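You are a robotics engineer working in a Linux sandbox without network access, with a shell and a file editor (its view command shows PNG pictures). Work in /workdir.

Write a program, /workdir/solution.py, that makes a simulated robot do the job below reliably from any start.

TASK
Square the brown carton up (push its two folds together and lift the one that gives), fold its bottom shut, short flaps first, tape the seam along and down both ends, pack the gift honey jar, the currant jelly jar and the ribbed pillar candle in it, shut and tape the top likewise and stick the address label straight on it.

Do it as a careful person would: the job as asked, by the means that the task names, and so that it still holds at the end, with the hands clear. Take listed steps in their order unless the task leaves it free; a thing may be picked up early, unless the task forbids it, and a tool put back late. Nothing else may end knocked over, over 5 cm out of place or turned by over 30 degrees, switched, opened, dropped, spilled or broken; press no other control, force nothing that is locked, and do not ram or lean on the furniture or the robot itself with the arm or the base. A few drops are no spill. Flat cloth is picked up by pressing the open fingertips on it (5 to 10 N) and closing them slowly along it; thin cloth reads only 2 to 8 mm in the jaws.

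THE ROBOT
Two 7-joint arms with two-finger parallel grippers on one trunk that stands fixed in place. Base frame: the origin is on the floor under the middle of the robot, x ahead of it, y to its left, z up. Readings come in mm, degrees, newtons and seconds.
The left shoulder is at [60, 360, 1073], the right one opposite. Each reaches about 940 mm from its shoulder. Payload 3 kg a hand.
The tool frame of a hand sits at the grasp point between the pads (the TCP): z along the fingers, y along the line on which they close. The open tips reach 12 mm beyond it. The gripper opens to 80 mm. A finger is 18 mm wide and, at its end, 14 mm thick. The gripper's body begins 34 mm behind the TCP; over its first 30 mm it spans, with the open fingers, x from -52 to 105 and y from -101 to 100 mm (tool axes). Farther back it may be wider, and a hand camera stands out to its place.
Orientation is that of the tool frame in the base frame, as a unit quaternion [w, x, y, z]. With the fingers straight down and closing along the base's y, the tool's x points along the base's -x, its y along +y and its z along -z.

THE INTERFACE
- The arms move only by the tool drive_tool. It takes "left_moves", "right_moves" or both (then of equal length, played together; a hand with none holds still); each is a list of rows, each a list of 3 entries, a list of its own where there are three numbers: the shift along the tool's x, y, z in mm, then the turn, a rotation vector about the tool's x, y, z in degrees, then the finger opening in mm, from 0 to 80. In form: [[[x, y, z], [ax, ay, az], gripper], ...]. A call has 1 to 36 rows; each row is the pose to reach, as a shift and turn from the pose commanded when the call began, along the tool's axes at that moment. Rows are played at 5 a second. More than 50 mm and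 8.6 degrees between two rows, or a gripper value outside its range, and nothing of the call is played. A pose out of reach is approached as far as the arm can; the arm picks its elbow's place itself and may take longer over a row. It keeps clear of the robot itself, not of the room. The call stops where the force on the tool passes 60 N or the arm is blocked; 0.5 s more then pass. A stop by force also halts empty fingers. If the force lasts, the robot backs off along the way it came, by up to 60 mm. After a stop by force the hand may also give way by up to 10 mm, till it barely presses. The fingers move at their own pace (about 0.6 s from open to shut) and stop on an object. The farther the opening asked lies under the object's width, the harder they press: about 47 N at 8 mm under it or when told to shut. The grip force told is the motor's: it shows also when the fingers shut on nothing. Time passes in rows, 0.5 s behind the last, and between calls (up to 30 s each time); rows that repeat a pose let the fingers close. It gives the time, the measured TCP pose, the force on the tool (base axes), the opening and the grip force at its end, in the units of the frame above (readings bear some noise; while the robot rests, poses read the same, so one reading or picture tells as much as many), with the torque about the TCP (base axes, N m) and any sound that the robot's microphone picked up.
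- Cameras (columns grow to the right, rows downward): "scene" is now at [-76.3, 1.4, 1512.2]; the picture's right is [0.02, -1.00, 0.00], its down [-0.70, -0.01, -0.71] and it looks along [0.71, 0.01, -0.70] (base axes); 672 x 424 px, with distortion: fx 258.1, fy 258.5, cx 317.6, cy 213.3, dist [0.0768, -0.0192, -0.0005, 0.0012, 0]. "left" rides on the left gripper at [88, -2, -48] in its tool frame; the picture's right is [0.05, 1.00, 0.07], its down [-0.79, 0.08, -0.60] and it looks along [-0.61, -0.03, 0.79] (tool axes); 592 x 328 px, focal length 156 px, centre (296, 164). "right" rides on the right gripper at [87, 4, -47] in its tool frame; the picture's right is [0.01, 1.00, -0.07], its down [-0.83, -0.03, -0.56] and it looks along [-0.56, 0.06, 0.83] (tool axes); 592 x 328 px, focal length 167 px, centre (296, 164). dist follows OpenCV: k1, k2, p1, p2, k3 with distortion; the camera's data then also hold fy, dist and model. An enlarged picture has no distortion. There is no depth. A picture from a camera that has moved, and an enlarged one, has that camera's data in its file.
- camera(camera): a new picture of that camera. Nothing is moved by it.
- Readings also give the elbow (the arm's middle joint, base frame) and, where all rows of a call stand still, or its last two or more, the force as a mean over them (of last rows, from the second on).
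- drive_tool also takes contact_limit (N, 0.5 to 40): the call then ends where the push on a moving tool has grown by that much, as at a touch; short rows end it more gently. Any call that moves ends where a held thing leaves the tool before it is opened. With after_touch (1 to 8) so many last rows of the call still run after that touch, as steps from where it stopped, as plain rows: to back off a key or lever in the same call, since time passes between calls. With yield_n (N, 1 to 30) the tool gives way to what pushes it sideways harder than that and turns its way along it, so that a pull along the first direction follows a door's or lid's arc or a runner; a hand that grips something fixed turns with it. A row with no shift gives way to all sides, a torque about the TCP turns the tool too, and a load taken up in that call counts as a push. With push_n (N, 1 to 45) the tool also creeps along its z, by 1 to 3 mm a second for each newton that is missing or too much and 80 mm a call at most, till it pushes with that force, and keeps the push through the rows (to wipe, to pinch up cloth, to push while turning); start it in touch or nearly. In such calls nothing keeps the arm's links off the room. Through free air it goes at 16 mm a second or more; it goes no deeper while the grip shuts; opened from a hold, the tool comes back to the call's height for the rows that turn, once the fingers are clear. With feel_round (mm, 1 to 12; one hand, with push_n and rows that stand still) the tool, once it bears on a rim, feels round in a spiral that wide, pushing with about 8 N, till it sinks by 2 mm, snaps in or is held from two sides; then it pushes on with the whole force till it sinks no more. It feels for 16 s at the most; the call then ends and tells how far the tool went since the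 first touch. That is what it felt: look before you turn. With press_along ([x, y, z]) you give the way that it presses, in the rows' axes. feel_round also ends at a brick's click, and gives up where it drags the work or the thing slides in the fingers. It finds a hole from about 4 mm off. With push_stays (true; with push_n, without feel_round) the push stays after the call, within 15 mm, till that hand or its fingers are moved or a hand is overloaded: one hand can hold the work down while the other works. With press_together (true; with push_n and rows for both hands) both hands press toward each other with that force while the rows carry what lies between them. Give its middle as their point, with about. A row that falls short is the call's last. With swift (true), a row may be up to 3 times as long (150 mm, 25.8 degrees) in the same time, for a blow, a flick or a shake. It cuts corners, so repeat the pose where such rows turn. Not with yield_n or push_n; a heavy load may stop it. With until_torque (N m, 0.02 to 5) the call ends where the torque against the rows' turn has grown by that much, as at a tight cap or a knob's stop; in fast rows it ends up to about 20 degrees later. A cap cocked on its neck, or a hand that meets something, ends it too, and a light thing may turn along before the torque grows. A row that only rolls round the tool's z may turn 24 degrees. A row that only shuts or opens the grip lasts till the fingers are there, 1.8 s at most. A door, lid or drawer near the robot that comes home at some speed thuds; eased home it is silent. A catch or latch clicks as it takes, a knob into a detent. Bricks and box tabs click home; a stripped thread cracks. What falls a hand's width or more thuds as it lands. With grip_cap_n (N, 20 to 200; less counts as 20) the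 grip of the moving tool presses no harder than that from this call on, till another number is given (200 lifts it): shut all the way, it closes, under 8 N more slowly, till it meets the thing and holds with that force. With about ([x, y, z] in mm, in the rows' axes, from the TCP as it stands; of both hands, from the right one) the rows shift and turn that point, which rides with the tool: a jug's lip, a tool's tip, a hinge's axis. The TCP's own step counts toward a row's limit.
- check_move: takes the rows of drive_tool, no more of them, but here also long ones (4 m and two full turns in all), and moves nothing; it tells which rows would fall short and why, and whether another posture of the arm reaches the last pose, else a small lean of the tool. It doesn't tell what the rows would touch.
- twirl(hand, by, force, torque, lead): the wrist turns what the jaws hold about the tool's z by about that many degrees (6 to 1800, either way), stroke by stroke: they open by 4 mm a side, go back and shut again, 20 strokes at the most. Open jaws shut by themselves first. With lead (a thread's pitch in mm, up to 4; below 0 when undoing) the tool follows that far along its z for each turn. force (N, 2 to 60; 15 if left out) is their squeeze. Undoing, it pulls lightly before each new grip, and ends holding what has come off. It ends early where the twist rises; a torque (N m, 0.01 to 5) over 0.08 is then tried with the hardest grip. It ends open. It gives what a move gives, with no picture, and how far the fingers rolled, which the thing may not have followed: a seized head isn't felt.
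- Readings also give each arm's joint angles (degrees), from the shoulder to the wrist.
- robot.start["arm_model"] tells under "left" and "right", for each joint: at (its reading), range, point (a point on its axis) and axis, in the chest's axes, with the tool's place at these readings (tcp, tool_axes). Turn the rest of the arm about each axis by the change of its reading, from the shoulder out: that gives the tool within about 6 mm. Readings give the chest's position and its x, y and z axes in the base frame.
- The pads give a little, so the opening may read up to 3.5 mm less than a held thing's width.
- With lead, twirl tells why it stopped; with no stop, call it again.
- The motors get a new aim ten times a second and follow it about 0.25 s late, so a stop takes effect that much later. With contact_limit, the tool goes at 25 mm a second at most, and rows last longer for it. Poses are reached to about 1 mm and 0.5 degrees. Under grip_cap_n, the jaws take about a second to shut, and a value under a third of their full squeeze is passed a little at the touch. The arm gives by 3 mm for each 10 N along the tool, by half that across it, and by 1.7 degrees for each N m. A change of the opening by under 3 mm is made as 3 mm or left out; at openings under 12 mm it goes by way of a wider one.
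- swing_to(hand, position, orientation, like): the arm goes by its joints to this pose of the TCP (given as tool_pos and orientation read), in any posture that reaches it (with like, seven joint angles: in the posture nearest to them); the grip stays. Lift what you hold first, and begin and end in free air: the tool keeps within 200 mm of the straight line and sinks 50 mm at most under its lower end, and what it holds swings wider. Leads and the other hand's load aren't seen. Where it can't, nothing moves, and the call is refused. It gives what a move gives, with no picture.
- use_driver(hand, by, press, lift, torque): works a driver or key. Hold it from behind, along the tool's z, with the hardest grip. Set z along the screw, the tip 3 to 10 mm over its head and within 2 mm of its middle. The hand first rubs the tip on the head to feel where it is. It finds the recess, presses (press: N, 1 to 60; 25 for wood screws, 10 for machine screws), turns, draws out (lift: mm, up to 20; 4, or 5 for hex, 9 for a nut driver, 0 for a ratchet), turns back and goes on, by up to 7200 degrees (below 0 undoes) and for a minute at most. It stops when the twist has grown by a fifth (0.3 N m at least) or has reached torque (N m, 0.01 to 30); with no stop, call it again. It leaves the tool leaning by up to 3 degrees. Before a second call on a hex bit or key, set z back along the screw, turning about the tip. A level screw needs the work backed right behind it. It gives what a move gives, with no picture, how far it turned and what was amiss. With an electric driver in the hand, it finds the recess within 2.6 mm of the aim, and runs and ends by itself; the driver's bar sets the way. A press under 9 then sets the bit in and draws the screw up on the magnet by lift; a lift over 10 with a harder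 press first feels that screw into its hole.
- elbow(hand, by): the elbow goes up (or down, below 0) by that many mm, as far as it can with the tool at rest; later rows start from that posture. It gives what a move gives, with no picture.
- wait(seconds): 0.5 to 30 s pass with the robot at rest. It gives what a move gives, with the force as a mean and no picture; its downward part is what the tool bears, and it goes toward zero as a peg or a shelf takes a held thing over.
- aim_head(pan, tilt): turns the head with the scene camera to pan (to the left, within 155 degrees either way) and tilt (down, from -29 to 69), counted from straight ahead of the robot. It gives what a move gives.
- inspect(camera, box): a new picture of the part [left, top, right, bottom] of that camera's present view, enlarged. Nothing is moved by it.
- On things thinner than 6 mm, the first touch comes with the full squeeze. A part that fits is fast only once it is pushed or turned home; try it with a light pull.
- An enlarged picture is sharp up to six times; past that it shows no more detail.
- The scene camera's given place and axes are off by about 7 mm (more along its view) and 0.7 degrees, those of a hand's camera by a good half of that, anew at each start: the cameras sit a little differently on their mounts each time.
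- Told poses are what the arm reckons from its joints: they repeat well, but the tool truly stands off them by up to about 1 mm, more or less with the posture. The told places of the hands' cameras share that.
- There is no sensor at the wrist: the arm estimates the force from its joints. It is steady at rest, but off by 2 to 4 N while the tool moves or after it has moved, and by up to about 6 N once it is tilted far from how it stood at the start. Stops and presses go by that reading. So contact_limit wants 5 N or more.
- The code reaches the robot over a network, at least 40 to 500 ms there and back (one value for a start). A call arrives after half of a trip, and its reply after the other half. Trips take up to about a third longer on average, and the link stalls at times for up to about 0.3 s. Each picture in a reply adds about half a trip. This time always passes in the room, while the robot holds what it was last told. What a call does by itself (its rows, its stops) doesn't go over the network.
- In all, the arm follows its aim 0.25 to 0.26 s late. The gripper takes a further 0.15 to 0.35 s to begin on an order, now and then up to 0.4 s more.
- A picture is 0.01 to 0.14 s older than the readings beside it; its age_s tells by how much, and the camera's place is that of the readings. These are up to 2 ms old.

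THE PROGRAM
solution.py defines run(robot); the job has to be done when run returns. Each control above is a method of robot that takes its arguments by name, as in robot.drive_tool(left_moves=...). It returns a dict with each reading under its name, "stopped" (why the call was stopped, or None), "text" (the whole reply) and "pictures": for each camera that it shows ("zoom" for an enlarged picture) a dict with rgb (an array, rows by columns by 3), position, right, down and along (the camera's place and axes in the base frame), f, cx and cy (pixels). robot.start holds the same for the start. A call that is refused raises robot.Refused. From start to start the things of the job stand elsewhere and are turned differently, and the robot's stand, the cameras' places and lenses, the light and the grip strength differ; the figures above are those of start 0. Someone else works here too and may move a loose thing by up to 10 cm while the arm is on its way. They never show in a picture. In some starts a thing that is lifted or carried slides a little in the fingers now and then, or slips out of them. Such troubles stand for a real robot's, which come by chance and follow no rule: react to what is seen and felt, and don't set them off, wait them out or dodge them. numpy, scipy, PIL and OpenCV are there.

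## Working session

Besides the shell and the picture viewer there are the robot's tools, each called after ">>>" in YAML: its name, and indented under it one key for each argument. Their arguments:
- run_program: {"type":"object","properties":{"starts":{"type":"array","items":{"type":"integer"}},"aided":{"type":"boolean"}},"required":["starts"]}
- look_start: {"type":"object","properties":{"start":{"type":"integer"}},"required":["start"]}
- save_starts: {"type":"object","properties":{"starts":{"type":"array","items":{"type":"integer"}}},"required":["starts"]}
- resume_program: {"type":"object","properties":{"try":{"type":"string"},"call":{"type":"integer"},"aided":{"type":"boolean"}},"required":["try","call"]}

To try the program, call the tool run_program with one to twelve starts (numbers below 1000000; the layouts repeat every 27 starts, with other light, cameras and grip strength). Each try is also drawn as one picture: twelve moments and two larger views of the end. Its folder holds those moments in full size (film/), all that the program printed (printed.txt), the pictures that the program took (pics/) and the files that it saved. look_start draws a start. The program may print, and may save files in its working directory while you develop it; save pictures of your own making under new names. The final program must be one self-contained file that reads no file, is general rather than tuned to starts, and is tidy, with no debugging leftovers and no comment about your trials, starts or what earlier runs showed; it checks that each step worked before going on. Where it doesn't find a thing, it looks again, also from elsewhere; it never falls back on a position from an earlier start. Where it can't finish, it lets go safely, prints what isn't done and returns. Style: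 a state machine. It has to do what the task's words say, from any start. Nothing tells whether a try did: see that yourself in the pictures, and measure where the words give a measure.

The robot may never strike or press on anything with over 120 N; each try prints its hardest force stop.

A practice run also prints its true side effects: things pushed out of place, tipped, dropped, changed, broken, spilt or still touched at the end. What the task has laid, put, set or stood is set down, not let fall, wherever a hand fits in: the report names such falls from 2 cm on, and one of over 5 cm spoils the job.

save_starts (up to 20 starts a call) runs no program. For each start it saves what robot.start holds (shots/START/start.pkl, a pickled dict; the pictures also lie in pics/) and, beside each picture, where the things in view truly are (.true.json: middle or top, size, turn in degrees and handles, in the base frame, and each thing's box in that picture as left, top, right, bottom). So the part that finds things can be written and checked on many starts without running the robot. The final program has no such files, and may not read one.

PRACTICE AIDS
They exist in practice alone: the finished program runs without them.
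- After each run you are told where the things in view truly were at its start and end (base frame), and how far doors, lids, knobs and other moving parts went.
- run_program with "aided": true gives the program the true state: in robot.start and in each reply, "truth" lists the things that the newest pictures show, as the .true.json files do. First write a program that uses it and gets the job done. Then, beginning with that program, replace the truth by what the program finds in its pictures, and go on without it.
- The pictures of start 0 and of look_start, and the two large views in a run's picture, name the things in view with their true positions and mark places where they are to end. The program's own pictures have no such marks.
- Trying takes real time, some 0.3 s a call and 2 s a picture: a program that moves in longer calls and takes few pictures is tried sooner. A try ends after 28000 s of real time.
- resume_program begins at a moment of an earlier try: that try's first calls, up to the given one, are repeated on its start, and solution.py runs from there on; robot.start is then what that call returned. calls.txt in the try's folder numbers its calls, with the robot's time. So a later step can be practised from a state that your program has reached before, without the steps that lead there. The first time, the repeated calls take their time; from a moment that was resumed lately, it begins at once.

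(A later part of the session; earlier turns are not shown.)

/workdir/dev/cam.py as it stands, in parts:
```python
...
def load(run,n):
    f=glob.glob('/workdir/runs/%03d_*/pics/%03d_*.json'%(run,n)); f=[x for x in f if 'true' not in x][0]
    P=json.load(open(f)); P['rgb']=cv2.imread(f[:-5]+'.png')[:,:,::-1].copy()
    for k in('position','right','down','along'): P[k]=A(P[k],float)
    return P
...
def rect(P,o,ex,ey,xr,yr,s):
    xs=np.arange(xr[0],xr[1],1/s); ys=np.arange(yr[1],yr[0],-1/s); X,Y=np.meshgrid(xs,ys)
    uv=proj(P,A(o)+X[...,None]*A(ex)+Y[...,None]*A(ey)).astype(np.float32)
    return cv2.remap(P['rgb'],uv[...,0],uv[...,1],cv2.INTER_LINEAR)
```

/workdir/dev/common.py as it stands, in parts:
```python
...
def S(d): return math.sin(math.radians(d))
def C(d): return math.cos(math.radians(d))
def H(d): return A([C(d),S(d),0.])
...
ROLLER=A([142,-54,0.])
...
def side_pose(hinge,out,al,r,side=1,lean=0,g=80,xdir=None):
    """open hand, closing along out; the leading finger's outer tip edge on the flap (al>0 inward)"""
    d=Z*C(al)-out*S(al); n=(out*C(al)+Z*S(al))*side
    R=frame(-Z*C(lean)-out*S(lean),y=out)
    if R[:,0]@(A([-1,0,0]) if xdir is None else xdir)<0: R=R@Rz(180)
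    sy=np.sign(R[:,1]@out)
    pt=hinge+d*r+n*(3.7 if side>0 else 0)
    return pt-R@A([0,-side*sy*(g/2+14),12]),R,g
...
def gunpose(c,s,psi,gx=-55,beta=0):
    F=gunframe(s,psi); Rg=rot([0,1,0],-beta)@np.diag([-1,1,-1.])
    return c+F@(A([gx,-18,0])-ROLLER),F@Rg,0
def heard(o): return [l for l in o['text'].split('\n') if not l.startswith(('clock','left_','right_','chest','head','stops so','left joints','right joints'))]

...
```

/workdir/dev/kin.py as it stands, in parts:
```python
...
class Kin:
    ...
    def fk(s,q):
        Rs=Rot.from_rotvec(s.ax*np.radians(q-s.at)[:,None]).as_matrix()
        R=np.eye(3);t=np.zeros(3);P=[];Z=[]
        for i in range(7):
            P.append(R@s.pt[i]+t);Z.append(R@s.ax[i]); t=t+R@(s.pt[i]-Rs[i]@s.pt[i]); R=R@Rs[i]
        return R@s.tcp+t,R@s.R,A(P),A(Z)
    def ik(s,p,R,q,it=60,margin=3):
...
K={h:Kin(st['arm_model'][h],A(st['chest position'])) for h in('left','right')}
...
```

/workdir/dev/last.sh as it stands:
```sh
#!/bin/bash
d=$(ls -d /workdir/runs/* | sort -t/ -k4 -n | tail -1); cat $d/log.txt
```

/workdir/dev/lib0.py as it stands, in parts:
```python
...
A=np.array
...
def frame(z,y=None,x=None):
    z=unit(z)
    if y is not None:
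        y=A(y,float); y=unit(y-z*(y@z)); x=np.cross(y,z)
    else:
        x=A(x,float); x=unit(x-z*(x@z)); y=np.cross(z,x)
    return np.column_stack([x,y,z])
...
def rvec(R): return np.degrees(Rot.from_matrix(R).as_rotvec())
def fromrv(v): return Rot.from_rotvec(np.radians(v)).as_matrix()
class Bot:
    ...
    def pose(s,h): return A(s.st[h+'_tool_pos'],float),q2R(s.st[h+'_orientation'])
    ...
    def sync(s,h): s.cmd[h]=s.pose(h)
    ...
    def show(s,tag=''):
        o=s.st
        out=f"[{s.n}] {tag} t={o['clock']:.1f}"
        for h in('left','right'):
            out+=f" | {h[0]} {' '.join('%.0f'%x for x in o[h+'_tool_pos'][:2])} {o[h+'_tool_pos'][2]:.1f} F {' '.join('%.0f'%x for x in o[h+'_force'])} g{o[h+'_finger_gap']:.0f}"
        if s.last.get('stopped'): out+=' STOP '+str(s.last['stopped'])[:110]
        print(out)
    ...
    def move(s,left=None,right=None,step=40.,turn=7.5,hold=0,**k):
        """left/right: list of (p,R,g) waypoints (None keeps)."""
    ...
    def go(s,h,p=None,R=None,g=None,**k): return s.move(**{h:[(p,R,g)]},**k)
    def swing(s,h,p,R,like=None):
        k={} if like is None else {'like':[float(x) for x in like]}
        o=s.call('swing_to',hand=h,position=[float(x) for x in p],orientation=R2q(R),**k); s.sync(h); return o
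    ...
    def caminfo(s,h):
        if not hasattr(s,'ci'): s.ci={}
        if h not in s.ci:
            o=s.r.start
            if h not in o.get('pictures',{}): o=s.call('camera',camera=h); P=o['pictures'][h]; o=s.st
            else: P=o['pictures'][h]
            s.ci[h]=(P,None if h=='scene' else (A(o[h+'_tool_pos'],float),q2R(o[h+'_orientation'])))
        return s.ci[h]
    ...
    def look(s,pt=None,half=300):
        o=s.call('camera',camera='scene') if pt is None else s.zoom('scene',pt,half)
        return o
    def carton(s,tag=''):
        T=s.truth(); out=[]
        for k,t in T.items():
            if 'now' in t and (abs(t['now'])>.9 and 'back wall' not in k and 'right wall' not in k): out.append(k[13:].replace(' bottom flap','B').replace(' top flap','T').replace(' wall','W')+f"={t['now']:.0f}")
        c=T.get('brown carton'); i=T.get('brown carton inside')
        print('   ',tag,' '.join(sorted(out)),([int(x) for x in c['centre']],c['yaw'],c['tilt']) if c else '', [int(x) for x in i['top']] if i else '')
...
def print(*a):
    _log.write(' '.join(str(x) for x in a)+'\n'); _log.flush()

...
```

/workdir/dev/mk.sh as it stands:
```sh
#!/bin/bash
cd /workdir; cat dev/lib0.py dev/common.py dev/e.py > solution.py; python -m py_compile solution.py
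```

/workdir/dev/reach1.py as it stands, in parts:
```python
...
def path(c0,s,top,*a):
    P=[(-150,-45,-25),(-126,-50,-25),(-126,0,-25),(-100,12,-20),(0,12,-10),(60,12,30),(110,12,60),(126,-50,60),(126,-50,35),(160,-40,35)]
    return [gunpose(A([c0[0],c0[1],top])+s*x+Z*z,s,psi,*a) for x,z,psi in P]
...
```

```bash
cd /workdir; dev/last.sh | grep -v '^\[\]'; python dev/mont.py -c 2 -w 672 last2
```

```text
[5]  t=202.7 | l 578 184 992.2 F -0 0 -0 g36 | r 766 -142 1096.9 F -0 -2 0 g22
[6] 80 t=204.3 | l 578 184 992.2 F -0 0 -1 g36 | r 766 -143 1096.0 F -0 -2 7 g22
['heard: snap, rip']
[7] 95 t=206.2 | l 578 184 992.3 F 0 0 -1 g36 | r 740 -124 1103.0 F 3 -2 8 g22
['heard: rip']
[8] 125 t=209.1 | l 578 184 992.3 F 0 1 -1 g36 | r 689 -87 1112.6 F 1 -2 7 g22
['heard: rip']
[9] 155 t=212.4 | l 578 184 992.3 F 0 1 -0 g36 | r 622 -39 1114.8 F 2 -2 11 g22
['heard: rip, rip']
[10] 185 t=215.6 | l 578 184 992.3 F 0 2 -0 g36 | r 556 9 1101.8 F 0 -2 8 g22
['heard: rip']
     backB=90 frontB=90 frontT=2 leftB=90 leftW=88 ([609, -130, 859], -36.0, 90) [657, -64, 901]
    gun [588.0, -17.0, 1068.0] -36.0 90 [[537.0, 20.0, 1138.0]]
[7.5, -0.8, 24.5, 134.6, 149.5, 48.4, -9.6]
/workdir/runs/041_start9 (1344, 422) ['141_zoom.png', '148_zoom.png']
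```

View /tmp/m.png

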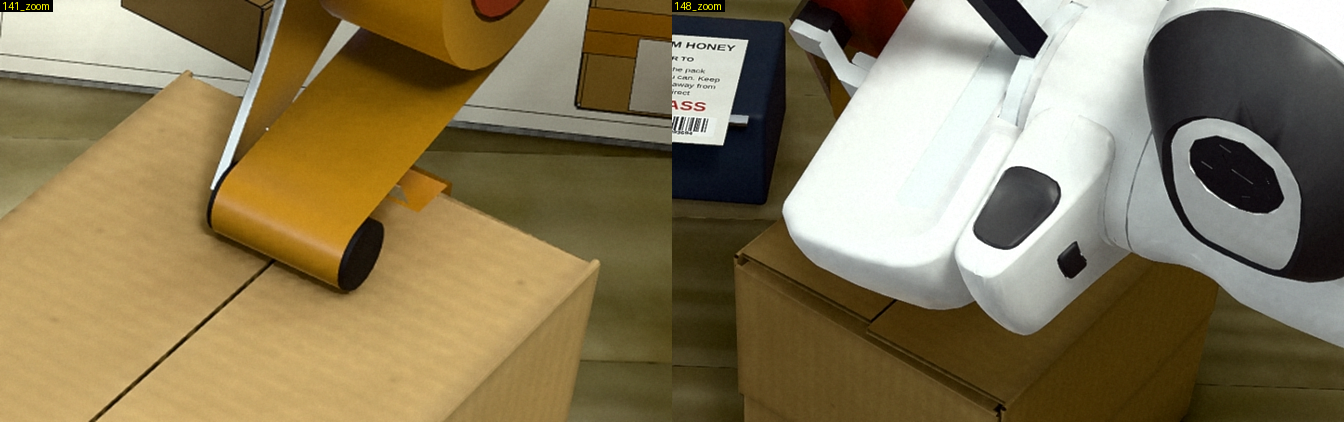

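```bash
cd /workdir
cat >> dev/common.py <<'E'
def tapepath(half=113.6,down=50):
    """(a,z,phi,psi): roller centre along the travel / over the top, push direction phi (0 = along travel, 90 = down)"""
    k=4.; e=half-k; r=12+k; P=[]
    for z in np.linspace(-down,-k,6)[:-1]: P.append((-e-r,z,0,-25))
    for f in np.linspace(0,90,7)[:-1]: P.append((-e-r*C(f),-k+r*S(f),f,-25+f/9))
    for a in np.linspace(-e,e,25)[:-1]: P.append((a,12,90,np.interp(a,[-e,-30,e],[-15,-5,50])))
    for f in np.linspace(90,180,7)[:-1]: P.append((e-r*C(f),-k+r*S(f),f,50+(f-90)/7.5))
    for z in np.linspace(-k,-down,6): P.append((e+r,z,180,62))
    return P
def pressed(top,s,a,z,phi,psi,F=10):
    f=(s*C(phi)-Z*S(phi))*F; c=top+s*a+Z*z; p,R,g=gunpose(c,s,psi); L=c-p
    d=.2*f+np.cross(np.radians(1.7e-3)*np.cross(L,f),L)
    return p+d,R,g
E
cat > dev/e.py <<'E'
def main(b):
    zt=730; b.grip['right']=0; b.grip['left']=36; b.caminfo('left'); b.caminfo('scene')
    c=A([659.3,-66.8,858]); u=H(-36); v=np.cross(Z,u); top=c+Z*51; s=-u
    b.cmd['right']=gunpose(top+u*150.6-Z*45,s,-25)[:2]
    P=tapepath(); W=[pressed(top,s,*x,F=11) for x in P]
    def run_(i,j):
        o=b.move(right=W[i:j],step=25,hold=1); b.show('%d a%.0f z%.0f'%(j,*P[j-1][:2])); print(heard(o))
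    b.move(right=[pressed(top,s,*P[0],F=0)],step=10)
    for i,j in((0,1),(1,5),(5,8),(8,11),(11,14),(14,19)): run_(i,j)
    p,R=b.cmd['left']; b.go('left',p+Z*40,step=8); b.go('left',p+Z*80-u*40+v*120,hold=2); b.sync('left')
    b.look(top+u*70,110)
    RL=frame(-Z*C(35)-v*S(35),x=v); pl=top+v*62+u*20-RL@A([9,0,12])
    b.swing('left',pl+Z*70+v*40,RL); b.go('left',pl+Z*8,g=0,step=15); b.move(left=[(pl+Z*3,)]*6,push_n=22,push_stays=True); b.show('brace'); print(b.st['left_joint angles'],b.n); b.carton()
    for i,j in((19,27),(27,35),(35,38),(38,41),(41,44),(44,47)): run_(i,j)
    b.look(top,250); b.look(); print(b.st['right_joint angles'],b.n); b.carton()
    a,z,phi,psi=P[-1]
    for psi in(52,44,38,32):
        o=b.move(right=[pressed(top,s,a+max(0,43-psi)*.45,z,phi,psi,8)],step=12,hold=2); b.show(psi); print(heard(o))
    o=b.move(right=[pressed(top,s,a+40,z,phi,psi,0)],step=12,hold=2); b.show('off'); print(heard(o))
    o=b.move(right=[pressed(top,s,a+50,z+120,phi,psi,0),pressed(top-v*250,s,-50,z+140,phi,10,0)],hold=2); b.show('away'); print(heard(o))
    b.look(top,200); b.carton()
E
dev/mk.sh
```

```text
(no output)
```

>>> resume_program:
  try: "039_start9"
  call: 88
  aided: true

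```text
start 9: the program ran to its end; ended at 201 s after 17 calls; force stops 0; side effects: parcel back bottom is still touched; parcel gun is still touched; picture: runs/042_start9/film.png
truly, at the start (base frame, mm): gift honey jar middle [807.0, 313.0, 765.0], turned -30.0 degrees; brown carton inside top [646.0, -42.0, 814.0], turned -86.0 degrees; currant jelly jar middle [709.0, 159.0, 765.0], turned -72.0 degrees; ribbed pillar candle middle [638.0, 315.0, 760.0], turned -141.0 degrees; address label middle [903.0, 125.0, 805.0], turned -94.0 degrees; brown carton front bottom flap middle [599.0, -45.0, 732.0], turned to 0.0 degrees (shut 90.0, open 0.0); brown carton left bottom flap middle [601.0, -15.0, 739.0], turned to 0.0 degrees (shut 90.0, open 0.0); brown carton back bottom flap middle [611.0, -205.0, 741.0], turned to 0.0 degrees (shut 90.0, open 0.0); brown carton left wall middle [686.0, -9.0, 739.0], turned to 2.0 degrees (shut 90.0, open 0.0); brown carton back wall middle [699.0, -198.0, 741.0], turned to 178.0 degrees (shut 90.0, open 0.0); brown carton left top flap middle [770.0, -3.0, 739.0], turned to 0.0 degrees (shut 90.0, open 0.0); brown carton front top flap middle [776.0, -32.0, 732.0], turned to 0.0 degrees (shut 90.0, open 0.0); brown carton back top flap middle [788.0, -192.0, 741.0], turned to 0.0 degrees (shut 90.0, open 0.0); parcel string ball middle [789.0, 449.0, 760.0], turned -117.0 degrees
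truly, at the end (base frame, mm): brown carton middle [605.0, -136.0, 859.0], turned -36.0 degrees; gift honey jar middle [807.0, 313.0, 765.0], turned -30.0 degrees; brown carton inside top [653.0, -70.0, 901.0], turned -36.0 degrees; currant jelly jar middle [709.0, 159.0, 765.0], turned -72.0 degrees; ribbed pillar candle middle [638.0, 315.0, 760.0], turned -141.0 degrees; address label middle [903.0, 125.0, 805.0], turned -94.0 degrees; brown carton back bottom flap middle [682.0, -40.0, 907.0], turned to 90.0 degrees (shut 90.0, open 0.0); brown carton back wall middle [705.0, -7.0, 859.0], turned to 92.1 degrees (shut 90.0, open 0.0); red tape gun middle [680.0, -85.0, 1071.0], turned -36.0 degrees; brown carton right bottom flap middle [714.0, -112.0, 903.0], turned to 89.7 degrees (shut 90.0, open 0.0); brown carton front bottom flap middle [629.0, -103.0, 907.0], turned to 90.0 degrees (shut 90.0, open 0.0); brown carton left bottom flap middle [597.0, -31.0, 903.0], turned to 89.7 degrees (shut 90.0, open 0.0); brown carton right wall middle [746.0, -137.0, 859.0], turned to 87.9 degrees (shut 90.0, open 0.0); brown carton left wall middle [565.0, -6.0, 859.0], turned to 87.9 degrees (shut 90.0, open 0.0); brown carton front top flap middle [607.0, -135.0, 770.0], turned to 3.3 degrees (shut 90.0, open 0.0); brown carton left top flap middle [565.0, -6.0, 774.0], turned to -0.0 degrees (shut 90.0, open 0.0)
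truly, parts that move: brown carton front bottom flap turns from 90 (shut) to 0 (open) degrees: 0 at the start, -72.4 to 90.3 on the way, 90 at the end; brown carton left bottom flap turns from 90 (shut) to 0 (open) degrees: 0 at the start, 0 to 90 on the way, 89.7 at the end; brown carton back bottom flap turns from 90 (shut) to 0 (open) degrees: 0 at the start, 0 to 90.3 on the way, 90 at the end; brown carton left wall turns from 90 (shut) to 0 (open) degrees: 2 at the start, 2 to 87.9 on the way, 87.9 at the end; brown carton back wall turns from 90 (shut) to 0 (open) degrees: 178 at the start, 92.1 to 178 on the way, 92.1 at the end; brown carton left top flap turns from 90 (shut) to 0 (open) degrees: 0 at the start, 0 to 0 on the way, -0 at the end; brown carton front top flap turns from 90 (shut) to 0 (open) degrees: 0 at the start, 0 to 3.3 on the way, 3.3 at the end; brown carton back top flap turns from 90 (shut) to 0 (open) degrees: 0 at the start, -4.1 to 0.6 on the way, -4.1 at the end
```

```bash
cd /workdir; dev/last.sh | grep -v '^\[\]'; python dev/mont.py -c 2 -w 672 last4
```

```text
[4] 1 a-126 z-50 t=179.7 | l 587 -8 922.1 F -5 4 26 g36 | r 847 -203 1029.3 F 4 -3 -4 g22
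['heard: rip']
[5] 5 a-126 z-13 t=181.3 | l 586 -7 921.9 F -5 4 24 g36 | r 847 -202 1065.8 F 2 -3 -4 g22
['heard: rip']
[6] 8 a-123 z4 t=182.9 | l 587 -8 922.2 F -2 3 25 g36 | r 840 -196 1085.1 F 0 -1 -5 g22
['heard: rip']
[7] 11 a-114 z11 t=184.4 | l 587 -8 922.2 F -1 4 26 g36 | r 826 -186 1095.1 F 0 -3 -6 g22
[8] 14 a-91 z12 t=185.9 | l 587 -8 922.1 F -1 4 26 g36 | r 800 -168 1101.3 F 0 -1 -4 g22
[9] 19 a-46 z12 t=187.8 | l 587 -8 922.2 F -2 3 26 g36 | r 747 -129 1109.4 F -0 -2 -4 g22
[15] brace t=198.2 | l 707 -36 923.9 F -2 5 24 g0 | r 747 -129 1108.9 F -0 -1 -3 g22
[-125.0, -82.8, 94.8, 56.3, 111.0, 109.9, -121.7] 15
     backB=90 backT=-4 frontB=90 leftB=90 leftW=88 rightB=90 ([605, -136, 859], -36.0, 90) [653, -70, 901]
print(heard(o))
  File "solution.py", line 71, in move
    if (e>30 or a>10) and 'push_n' not in k: raise RuntimeError(f'{h} short by {e:.0f} mm {a:.0f} deg {s.st[h+"_joint angles"]}')
                                             ^^^^^^^^^^^^^^^^^^^^^^^^^^^^^^^^^^^^^^^^^^^^^^^^^^^^^^^^^^^^^^^^^^^^^^^^^^^^^^^^^^^^
RuntimeError: right short by 58 mm 10 deg [0.7, 7.6, 18.8, 122.8, 131.6, 50.0, 25.0]

/workdir/runs/042_start9 (1344, 848) ['122_left.png', '123_scene.png', '134_zoom.png', '140_scene.png']
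```

View /tmp/m.png

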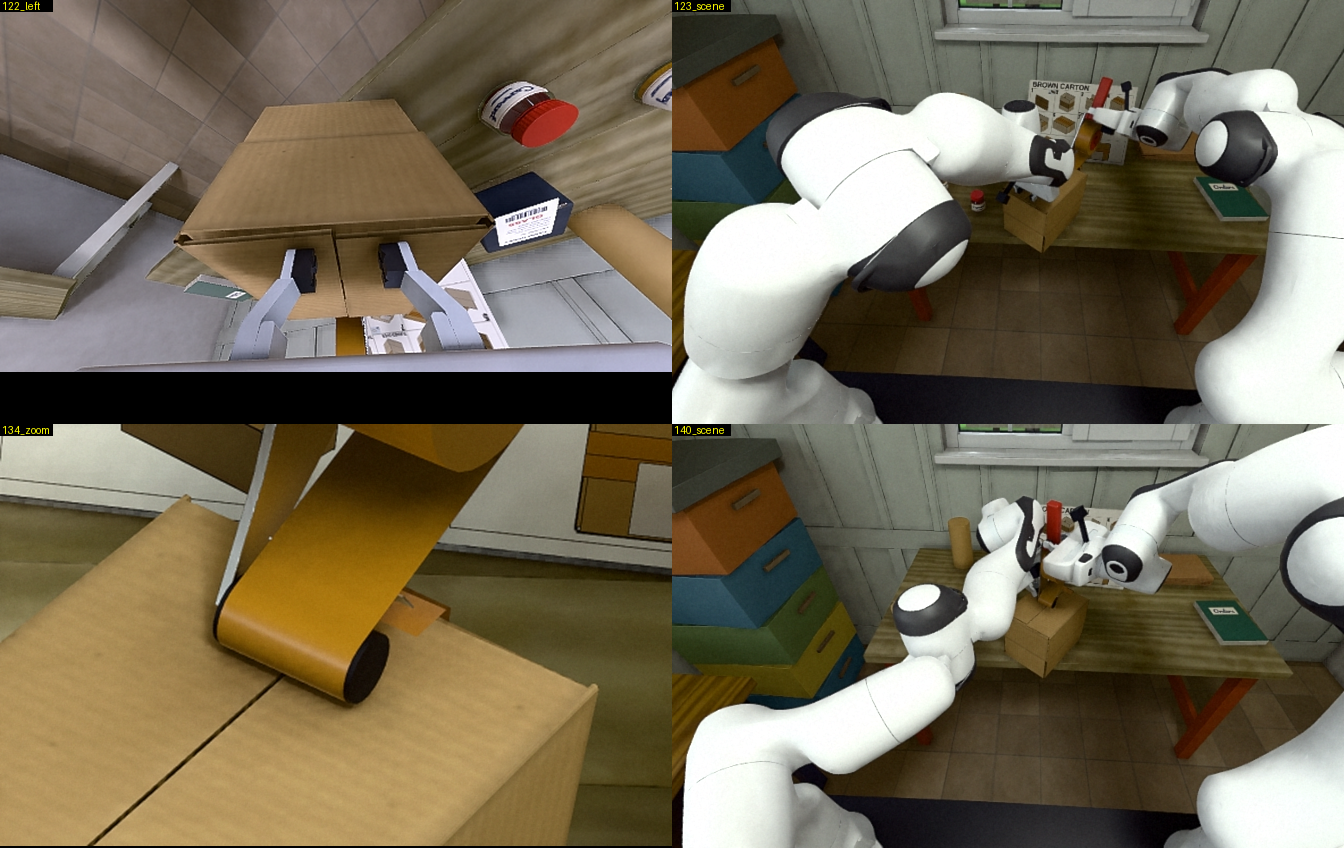

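```bash
cd /workdir; cat > dev/e.py <<'E'
def main(b):
    zt=730; b.grip['right']=0; b.grip['left']=36; b.caminfo('left'); b.caminfo('scene')
    c=A([659.3,-66.8,858]); u=H(-36); v=np.cross(Z,u); top=c+Z*51.5; s=-u
    b.cmd['right']=gunpose(top+u*150.6-Z*45,s,-25)[:2]
    P=tapepath(); off=np.zeros(3)
    def roller():
        p,R=b.pose('right'); return p+R@np.diag([-1,1,-1.])@(ROLLER-A([-55,-18,0]))
    def W(i,F=11):
        return pressed(top+off,s,*P[i],F=F)
    def run_(i,j):
        o=b.move(right=[W(k) for k in range(i,j)],step=25,hold=1); b.show('%d a%.0f z%.0f'%(j,*P[j-1][:2])); print(heard(o))
    b.move(right=[gunpose(top+u*140-Z*50,s,-25)],step=10,hold=2); b.show('free')
    o=b.move(right=[gunpose(top+u*105-Z*50,s,-25)],step=2,contact_limit=5); b.show('wall'); print(heard(o),(roller()-top)@s)
    off+=s*((roller()-top)@s+125.6)
    for i,j in((0,1),(1,5),(5,8),(8,11)): run_(i,j)
    o=b.move(right=[W(11,0)],step=3,hold=2); b.show('over')
    p,R,g=W(11,0); o=b.move(right=[(p-Z*20,R,g)],step=2,contact_limit=5); b.show('top'); print(heard(o),(roller()-top)[2])
    off+=Z*((roller()-top)[2]-12)
    for i,j in((11,14),(14,19)): run_(i,j)
    p,R=b.cmd['left']; b.go('left',p+Z*40,step=8); b.go('left',p+Z*60-u*20+v*120,hold=2); b.sync('left')
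    b.look(top+u*70,110)
    pl,RL,g=side_pose(top-Z*3.7+v*79.6-u*40,v,90,30,1,35); pl=pl+Z*8
    b.go('left',pl+Z*50,RL,80); b.go('left',pl+Z*6); b.go('left',pl-Z*10,step=2,contact_limit=6); b.go('left',b.cmd['left'][0]-Z*5,step=3,hold=2); b.show('brace'); print(b.st['left_joint angles'],b.st['left_elbow'],b.n); b.carton()
    for i,j in((19,27),(27,35),(35,38),(38,41),(41,44),(44,47)): run_(i,j)
    b.look(top,250); b.look(); print(b.st['right_joint angles'],b.n); b.carton()
    a,z,phi,psi=P[-1]; top=top+off
    for psi in(52,44,38,32):
        o=b.move(right=[pressed(top,s,a+max(0,43-psi)*.45,z,phi,psi,8)],step=12,hold=2); b.show(psi); print(heard(o))
    o=b.move(right=[pressed(top,s,a+40,z,phi,psi,0)],step=12,hold=2); b.show('off'); print(heard(o))
    o=b.move(right=[pressed(top,s,a+50,z+120,phi,psi,0),pressed(top-v*250,s,-50,z+140,phi,10,0)],hold=2); b.show('away'); print(heard(o))
    b.look(top,200); b.carton()
E
dev/mk.sh
```

```text
(no output)
```

>>> resume_program:
  try: "039_start9"
  call: 88
  aided: true

```text
start 9: the program ran to its end; ended at 214 s after 23 calls; force stops 0; side effects: parcel back bottom is still touched; parcel gun is still touched; picture: runs/043_start9/film.png
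truly, at the start (base frame, mm): gift honey jar middle [807.0, 313.0, 765.0], turned -30.0 degrees; brown carton inside top [646.0, -42.0, 814.0], turned -86.0 degrees; currant jelly jar middle [709.0, 159.0, 765.0], turned -72.0 degrees; ribbed pillar candle middle [638.0, 315.0, 760.0], turned -141.0 degrees; address label middle [903.0, 125.0, 805.0], turned -94.0 degrees; brown carton front bottom flap middle [599.0, -45.0, 732.0], turned to 0.0 degrees (shut 90.0, open 0.0); brown carton left bottom flap middle [601.0, -15.0, 739.0], turned to 0.0 degrees (shut 90.0, open 0.0); brown carton back bottom flap middle [611.0, -205.0, 741.0], turned to 0.0 degrees (shut 90.0, open 0.0); brown carton left wall middle [686.0, -9.0, 739.0], turned to 2.0 degrees (shut 90.0, open 0.0); brown carton back wall middle [699.0, -198.0, 741.0], turned to 178.0 degrees (shut 90.0, open 0.0); brown carton left top flap middle [770.0, -3.0, 739.0], turned to 0.0 degrees (shut 90.0, open 0.0); brown carton front top flap middle [776.0, -32.0, 732.0], turned to 0.0 degrees (shut 90.0, open 0.0); brown carton back top flap middle [788.0, -192.0, 741.0], turned to 0.0 degrees (shut 90.0, open 0.0); parcel string ball middle [789.0, 449.0, 760.0], turned -117.0 degrees
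truly, at the end (base frame, mm): brown carton middle [610.0, -130.0, 859.0], turned -36.0 degrees; gift honey jar middle [807.0, 313.0, 765.0], turned -30.0 degrees; brown carton inside top [658.0, -64.0, 901.0], turned -36.0 degrees; currant jelly jar middle [709.0, 159.0, 765.0], turned -72.0 degrees; ribbed pillar candle middle [638.0, 315.0, 760.0], turned -141.0 degrees; address label middle [903.0, 125.0, 805.0], turned -94.0 degrees; brown carton back wall middle [711.0, -1.0, 859.0], turned to 92.1 degrees (shut 90.0, open 0.0); brown carton back bottom flap middle [687.0, -34.0, 907.0], turned to 90.3 degrees (shut 90.0, open 0.0); red tape gun middle [515.0, 39.0, 1054.0], turned -28.0 degrees; brown carton left bottom flap middle [602.0, -25.0, 903.0], turned to 90.0 degrees (shut 90.0, open 0.0); brown carton left wall middle [570.0, 0.0, 859.0], turned to 87.9 degrees (shut 90.0, open 0.0); brown carton front bottom flap middle [634.0, -97.0, 907.0], turned to 90.3 degrees (shut 90.0, open 0.0); brown carton right bottom flap middle [719.0, -106.0, 903.0], turned to 90.0 degrees (shut 90.0, open 0.0); brown carton left top flap middle [570.0, 0.0, 774.0], turned to -0.0 degrees (shut 90.0, open 0.0); brown carton right wall middle [751.0, -131.0, 859.0], turned to 87.9 degrees (shut 90.0, open 0.0); brown carton front top flap middle [611.0, -130.0, 770.0], turned to 1.1 degrees (shut 90.0, open 0.0)
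truly, parts that move: brown carton front bottom flap turns from 90 (shut) to 0 (open) degrees: 0 at the start, 0 to 90.3 on the way, 90.3 at the end; brown carton left bottom flap turns from 90 (shut) to 0 (open) degrees: 0 at the start, 0 to 90 on the way, 90 at the end; brown carton back bottom flap turns from 90 (shut) to 0 (open) degrees: 0 at the start, 0 to 90.3 on the way, 90.3 at the end; brown carton left wall turns from 90 (shut) to 0 (open) degrees: 2 at the start, 2 to 87.9 on the way, 87.9 at the end; brown carton back wall turns from 90 (shut) to 0 (open) degrees: 178 at the start, 92.1 to 178 on the way, 92.1 at the end; brown carton left top flap turns from 90 (shut) to 0 (open) degrees: 0 at the start, 0 to 0 on the way, -0 at the end; brown carton front top flap turns from 90 (shut) to 0 (open) degrees: 0 at the start, 0 to 2.9 on the way, 1.1 at the end; brown carton back top flap turns from 90 (shut) to 0 (open) degrees: 0 at the start, 0 to 0 on the way, 0 at the end
```

```bash
cd /workdir; dev/last.sh | grep -v '^\[\]$'; python dev/mont.py -c 2 -w 672 last4
```

```text
[3] free t=178.6 | l 587 -8 922.2 F -3 3 26 g36 | r 866 -215 1022.5 F 1 -2 -4 g22
[4] wall t=182.3 | l 587 -8 922.0 F -3 3 24 g36 | r 848 -203 1022.5 F 2 -2 -4 g22 STOP stopped in row 15 (right hand): the force on the tool changed by as much as was asked; the commanded pose now 
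['heard: rip', "stopped in row 15 (right hand): the force on the tool changed by as much as was asked; the commanded pose now lies on the row's line, as far along as the tool got"] -120.74390466769967
[5] 1 a-126 z-50 t=183.3 | l 586 -6 921.9 F -8 6 25 g36 | r 844 -203 1029.0 F 8 -7 -5 g22
[6] 5 a-126 z-13 t=185.0 | l 585 -6 921.8 F -9 7 25 g36 | r 844 -202 1065.8 F 6 -6 -5 g22
['heard: rip']
[7] 8 a-123 z4 t=186.6 | l 587 -8 922.0 F -2 3 24 g36 | r 837 -195 1085.3 F 0 -1 -4 g22
['heard: rip']
[8] 11 a-114 z11 t=188.1 | l 587 -8 922.0 F -2 3 24 g36 | r 824 -186 1096.6 F 1 -2 -4 g22
[9] over t=190.2 | l 587 -8 922.0 F -2 3 24 g36 | r 815 -180 1103.4 F -0 -1 -5 g22
[10] top t=192.1 | l 587 -8 922.1 F -2 3 25 g36 | r 815 -179 1095.4 F -0 -1 -2 g22 STOP stopped in row 6 (right hand): the force on the tool changed by as much as was asked; the commanded pose now l
["stopped in row 6 (right hand): the force on the tool changed by as much as was asked; the commanded pose now lies on the row's line, as far along as the tool got"] 8.072119694213143
[11] 14 a-91 z12 t=193.6 | l 588 -8 922.2 F -0 2 24 g36 | r 797 -166 1100.9 F 1 -3 3 g22
[12] 19 a-46 z12 t=195.5 | l 587 -8 922.1 F -2 4 26 g36 | r 743 -127 1107.9 F 2 -2 5 g22
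['heard: rip']
[19] brace t=205.6 | l 687 38 895.5 F -2 0 8 g80 | r 743 -127 1107.2 F 0 1 -1 g22
[-133.3, -54.9, 137.2, 75.0, 66.3, 87.6, -43.3] [302.0, 185.0, 1204.9] 19
     backB=90 frontB=90 frontT=2 leftB=90 leftW=88 rightB=90 ([610, -131, 859], -36.0, 90) [658, -64, 901]
[20] 27 a27 z12 t=208.1 | l 687 38 895.6 F -0 0 8 g80 | r 610 -32 1116.5 F 1 -1 -5 g22
[21] 35 a100 z12 t=212.7 | l 688 38 895.9 F 1 0 7 g80 | r 473 66 1077.1 F -0 -0 1 g22
['the left forearm leant on something, up to 10 N', 'heard: snap, rip']
t(heard(o))
  File "solution.py", line 71, in move
    if (e>30 or a>10) and 'push_n' not in k: raise RuntimeError(f'{h} short by {e:.0f} mm {a:.0f} deg {s.st[h+"_joint angles"]}')
                                             ^^^^^^^^^^^^^^^^^^^^^^^^^^^^^^^^^^^^^^^^^^^^^^^^^^^^^^^^^^^^^^^^^^^^^^^^^^^^^^^^^^^^
RuntimeError: right short by 40 mm 7 deg [113.6, -7.3, -70.4, 139.9, 163.8, 47.1, -42.8]

/workdir/runs/043_start9 (1344, 848) ['123_left.png', '124_scene.png', '139_zoom.png', '148_scene.png']
```

View /tmp/m.png

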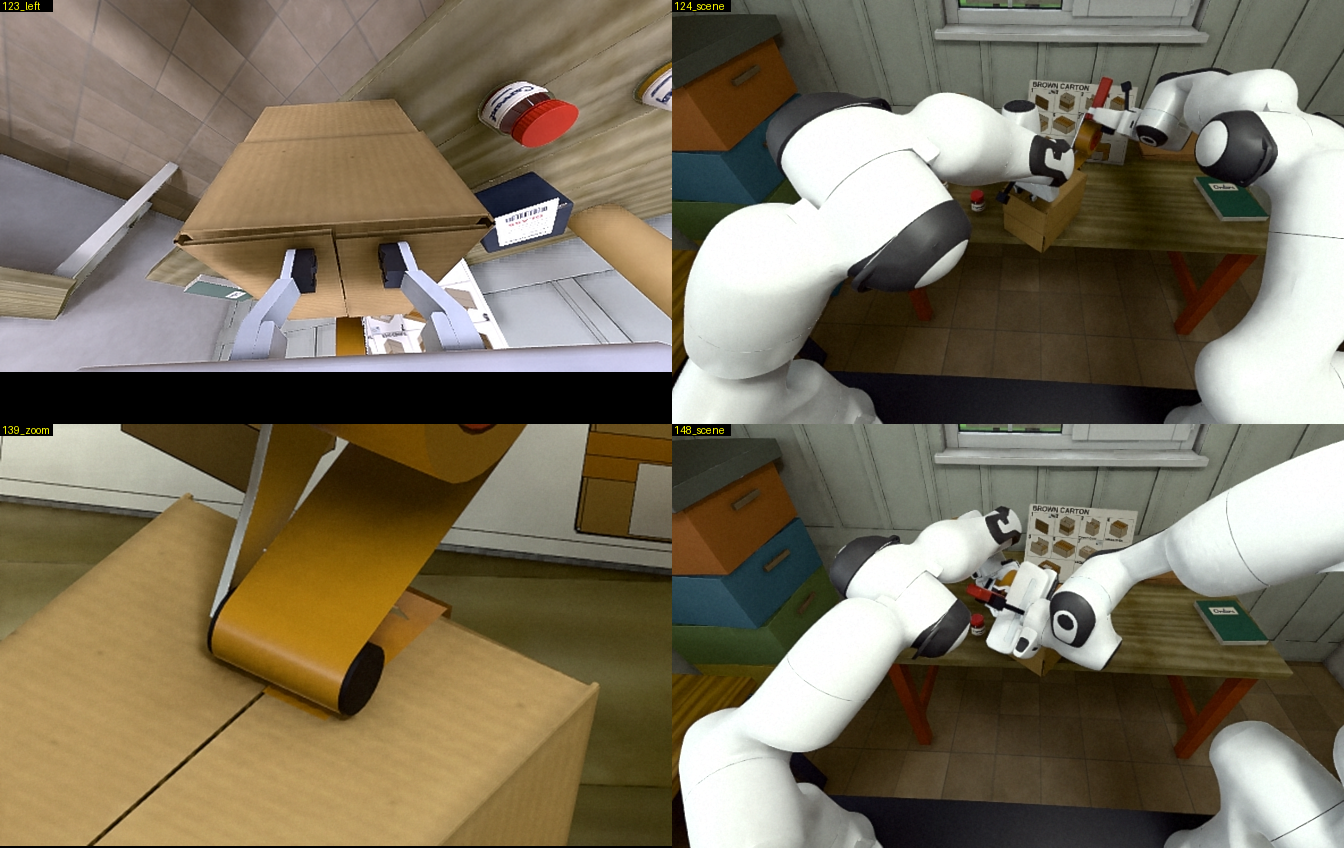

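```bash
cd /workdir
cat > dev/t1.py <<'E'
import sys; sys.path.insert(0,'/workdir/dev')
from reach2 import *
def follow(h,q,W,step=10,pull=0,home=None):
    k=K[h]; p,R,_,_=k.fk(q)
    for w in W:
        v=rvec(R.T@w[1]); n=int(max(np.linalg.norm(w[0]-p)/step,np.linalg.norm(v)/2))+1
        for j in range(1,n+1):
            if pull: q=q+pull*(home-q)
            q,e=k.ik(p+(w[0]-p)*j/n,R@fromrv(v*j/n),q)
        p,R=w[0],w[1]
    return q,e
if __name__=='__main__':
  c=A([659.3,-66.8,858]); u=H(-36); v=np.cross(Z,u); top=c+Z*51.7; s=-u; wall=top+u*125.6
  q0=A([-6.1,45.1,9.7,80.5,108.3,57.2,72.0])
  W=[gunpose(wall-Z*45,s,-25),gunpose(wall,s,-25)]+[gunpose(wall-u*d+Z*z,s,psi) for d,z,psi in((80,7,-15),(95,3,-10),(125,3,0),(155,0,15),(185,0,30))]
  print(K['right'].at,K['left'].at)
  for pull in(0,.01,.05): print(pull,follow('right',q0,W,pull=pull,home=K['right'].at))
  print('real [7.5, -0.8, 24.5, 134.6, 149.5, 48.4, -9.6]')
  q0=A([-17.4, 14.9, 6.2, 117.4, 105.9, 71.4, 34.9])
  for pull in(0,.01,.05): print(pull,follow('right',q0,[gunpose(wall+u*40+Z*40,s,-25),gunpose(wall+u*25-Z*45,s,-25)],pull=pull,home=K['right'].at))
  print('real [-6.1,45.1,9.7,80.5,108.3,57.2,72.0]')
  print(K['left'].fk(A([-133.3, -54.9, 137.2, 75.0, 66.3, 87.6, -43.3]))[2]); print(K['left'].lim.T); print(K['left'].ax.round(2)*100)
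  for q in([-54.8, -44.5, 75.8, 126.6, 51.2, 67.6, 44.3],[-137.0, -55.7, 128.7, 56.1, 40.3, 83.3, -33.8],[-11.7, 58.9, 58.9, 55.8, -47.1, 85.6, -2.4]): print(K['left'].fk(A(q))[2][[3,5,6]].ravel())
E
python dev/t1.py
```

```text
[ -4.  -5.   1. 124.   0.  61.  -3.] [ 16.  14.   5. 103.  -1.  63.  21.]
0 (array([  8.,  -1.,  24., 135., 150.,  48.,  -9.]), np.float64(0.14539350462987002))
0.01 (array([  6.,  -1.,  26., 135., 150.,  48.,  -9.]), np.float64(0.002094360031140316))
0.05 (array([  8.,  -1.,  24., 135., 150.,  48.,  -9.]), np.float64(0.008830094857986234))
real [7.5, -0.8, 24.5, 134.6, 149.5, 48.4, -9.6]
0 (array([ -7.,  45.,  11.,  81., 108.,  56.,  72.]), np.float64(0.05809993428435115))
0.01 (array([ -9.,  45.,  14.,  81., 106.,  55.,  72.]), np.float64(0.10825810625022061))
0.05 (array([-14.,  46.,  22.,  80., 102.,  52.,  71.]), np.float64(0.00511405956700646))
real [-6.1,45.1,9.7,80.5,108.3,57.2,72.0]
[[  60.  360. 1073.]
 [  60.  360. 1073.]
 [ 237.  172. 1254.]
 [ 302.  185. 1205.]
 [ 677.  134. 1098.]
 [ 677.  134. 1098.]
 [ 721.   85.  976.]]
[[-164.  -99. -164.    6. -164.  -33. -209.]
 [ 164.   99.  164.  174.  164.  179.  119.]]
[[   0.    0. -100.]
 [  27.   96.    0.]
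 [ -24.    7.  -97.]
 [  35.   94.   -2.]
 [ -83.   32.   45.]
 [  36.   93.   -0.]
 [  -0.    0.  100.]]
[   6.  145. 1312.  391.   89. 1258.  489.   83. 1160.]
[ 316.  209. 1208.  702.  140. 1227.  791.  137. 1120.]
[ 361.  350. 1200.  717.  187. 1226.  790.  138. 1119.]
```

```bash
cd /workdir
cat > dev/lay.py <<'E'
import sys,json,pickle,numpy as np,cv2
sys.path.insert(0,'/workdir/dev')
from cam import *
ims=[]
for n in range(20):
    st=pickle.load(open(f'/workdir/shots/{n}/start.pkl','rb')); P=dict(st['pictures']['scene'])
    for k in('position','right','down','along'): P[k]=A(P[k],float)
    d=json.load(open(f'/workdir/shots/{n}/pics/000_scene.true.json')); d=d if isinstance(d,list) else d.get('things',d); T={t['name']:t for t in d}
    zt=T['brown carton inside']['top'][2]-84
    s=.24; im=rect(P,[0,0,zt],[0,-1,0],[1,0,0],(-500,850),(420,1080),s).copy()
    def px(x,y): return (int((-y+500)*s),int((1080-x)*s))
    for y in range(-800,500,200): cv2.line(im,px(420,y),px(440,y),(255,255,0) if y==0 else (255,255,255))
    for x in(500,600,700,800,900): cv2.line(im,px(x,500),px(x,470),(255,255,255)); cv2.line(im,px(x,-10),px(x,10),(0,255,255))
    for k,col in(('gift honey jar',(255,255,0)),('currant jelly jar',(255,0,0)),('ribbed pillar candle',(0,255,0)),('parcel string ball',(255,255,255)),('address label',(0,0,255))):
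        if k in T: cv2.circle(im,px(*T[k]['centre'][:2]),int(T[k]['size'][0]/2*s),col,1)
    cv2.putText(im,str(n),(3,14),0,.5,(0,255,255),1); ims.append(im)
    c=T['brown carton inside']; u=A([np.cos(np.radians(c['yaw'])),np.sin(np.radians(c['yaw']))]); v=A([-u[1],u[0]]); cc=A(c['top'][:2])+42*v+80*u
    print(n,int(zt),'carton',cc.astype(int),int(c['yaw']),*[f"{k.split()[-2][:3]} {int(T[k]['centre'][0])},{int(T[k]['centre'][1])}"+(f",{int(T[k]['yaw'])}" if 'label' in k or 'gun' in k else '') for k in('gift honey jar','currant jelly jar','ribbed pillar candle','parcel string ball','address label','red tape gun') if k in T])
M=np.vstack([np.hstack(ims[i:i+4]) for i in range(0,20,4)]); cv2.imwrite('/tmp/m.png',M[:,:,::-1])
E
python dev/lay.py
```

```text
0 742 carton [ 763 -294] -96 hon 678,147 jel 652,-59 pil 758,200 str 819,265 add 835,16,-85
1 743 carton [ 716 -295] -92 hon 610,0 jel 874,180 pil 697,44 str 766,198 add 831,14,-125 tap 704,-648,-39
2 749 carton [ 684 -332] -98 hon 735,-83 jel 754,133 pil 701,3 str 737,223 add 849,11,-117
3 739 carton [ 695 -315] -79 hon 690,-37 jel 639,101 pil 598,13 add 861,-31,-98
4 739 carton [ 728 -287] -73 hon 625,153 jel 647,36 pil 747,155 str 755,330 add 799,15,-82
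5 747 carton [ 751 -283] -103 hon 814,135 jel 656,23 pil 703,75 str 796,332 add 830,26,-85 tap 818,-624,28
6 746 carton [ 742 -466] -71 hon 776,47 jel 683,3 pil 695,-139 str 876,200 add 871,-102,-94
7 748 carton [ 691 -312] -86 hon 621,-4 jel 726,-41 pil 714,130 add 861,44,-103 tap 716,-586,40
8 748 carton [ 704 -235] -109 hon 812,178 jel 626,36 pil 718,15 str 877,343 add 864,39,-96
9 730 carton [ 693 -118] -86 hon 807,313 jel 709,159 pil 638,315 str 789,449 add 903,125,-94
10 739 carton [ 757 -177] -85 hon 816,256 jel 730,106 pil 603,277 str 783,366 add 827,146,-86
11 730 carton [ 690 -235] -75 hon 650,47 jel 648,228 pil 624,122 str 716,402 add 855,105,-114
12 747 carton [ 664 -333] -63 hon 785,79 jel 586,-28 pil 683,98 str 728,262 add 793,-45,-93
13 737 carton [ 714 -395] -97 hon 698,105 jel 591,45 pil 569,-91 add 782,-66,-80
14 731 carton [ 742 -387] -87 hon 664,-61 jel 886,61 pil 720,119 add 851,-83,-108
15 736 carton [ 645 -193] -91 hon 637,263 jel 774,178 pil 675,74 str 806,387 add 853,103,-93
16 748 carton [ 696 -302] -116 hon 879,52 jel 790,117 pil 643,31 str 777,263 add 853,-47,-97 tap 690,-666,10
17 737 carton [ 737 -192] -81 hon 710,127 jel 751,347 pil 637,105 str 750,454 add 871,158,-89
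18 738 carton [ 675 -102] -82 hon 597,284 jel 688,265 pil 762,195 str 775,404 add 863,104,-89
19 732 carton [ 759 -304] -84 hon 690,101 jel 613,121 pil 641,-17 str 812,301 add 803,30,-90
```

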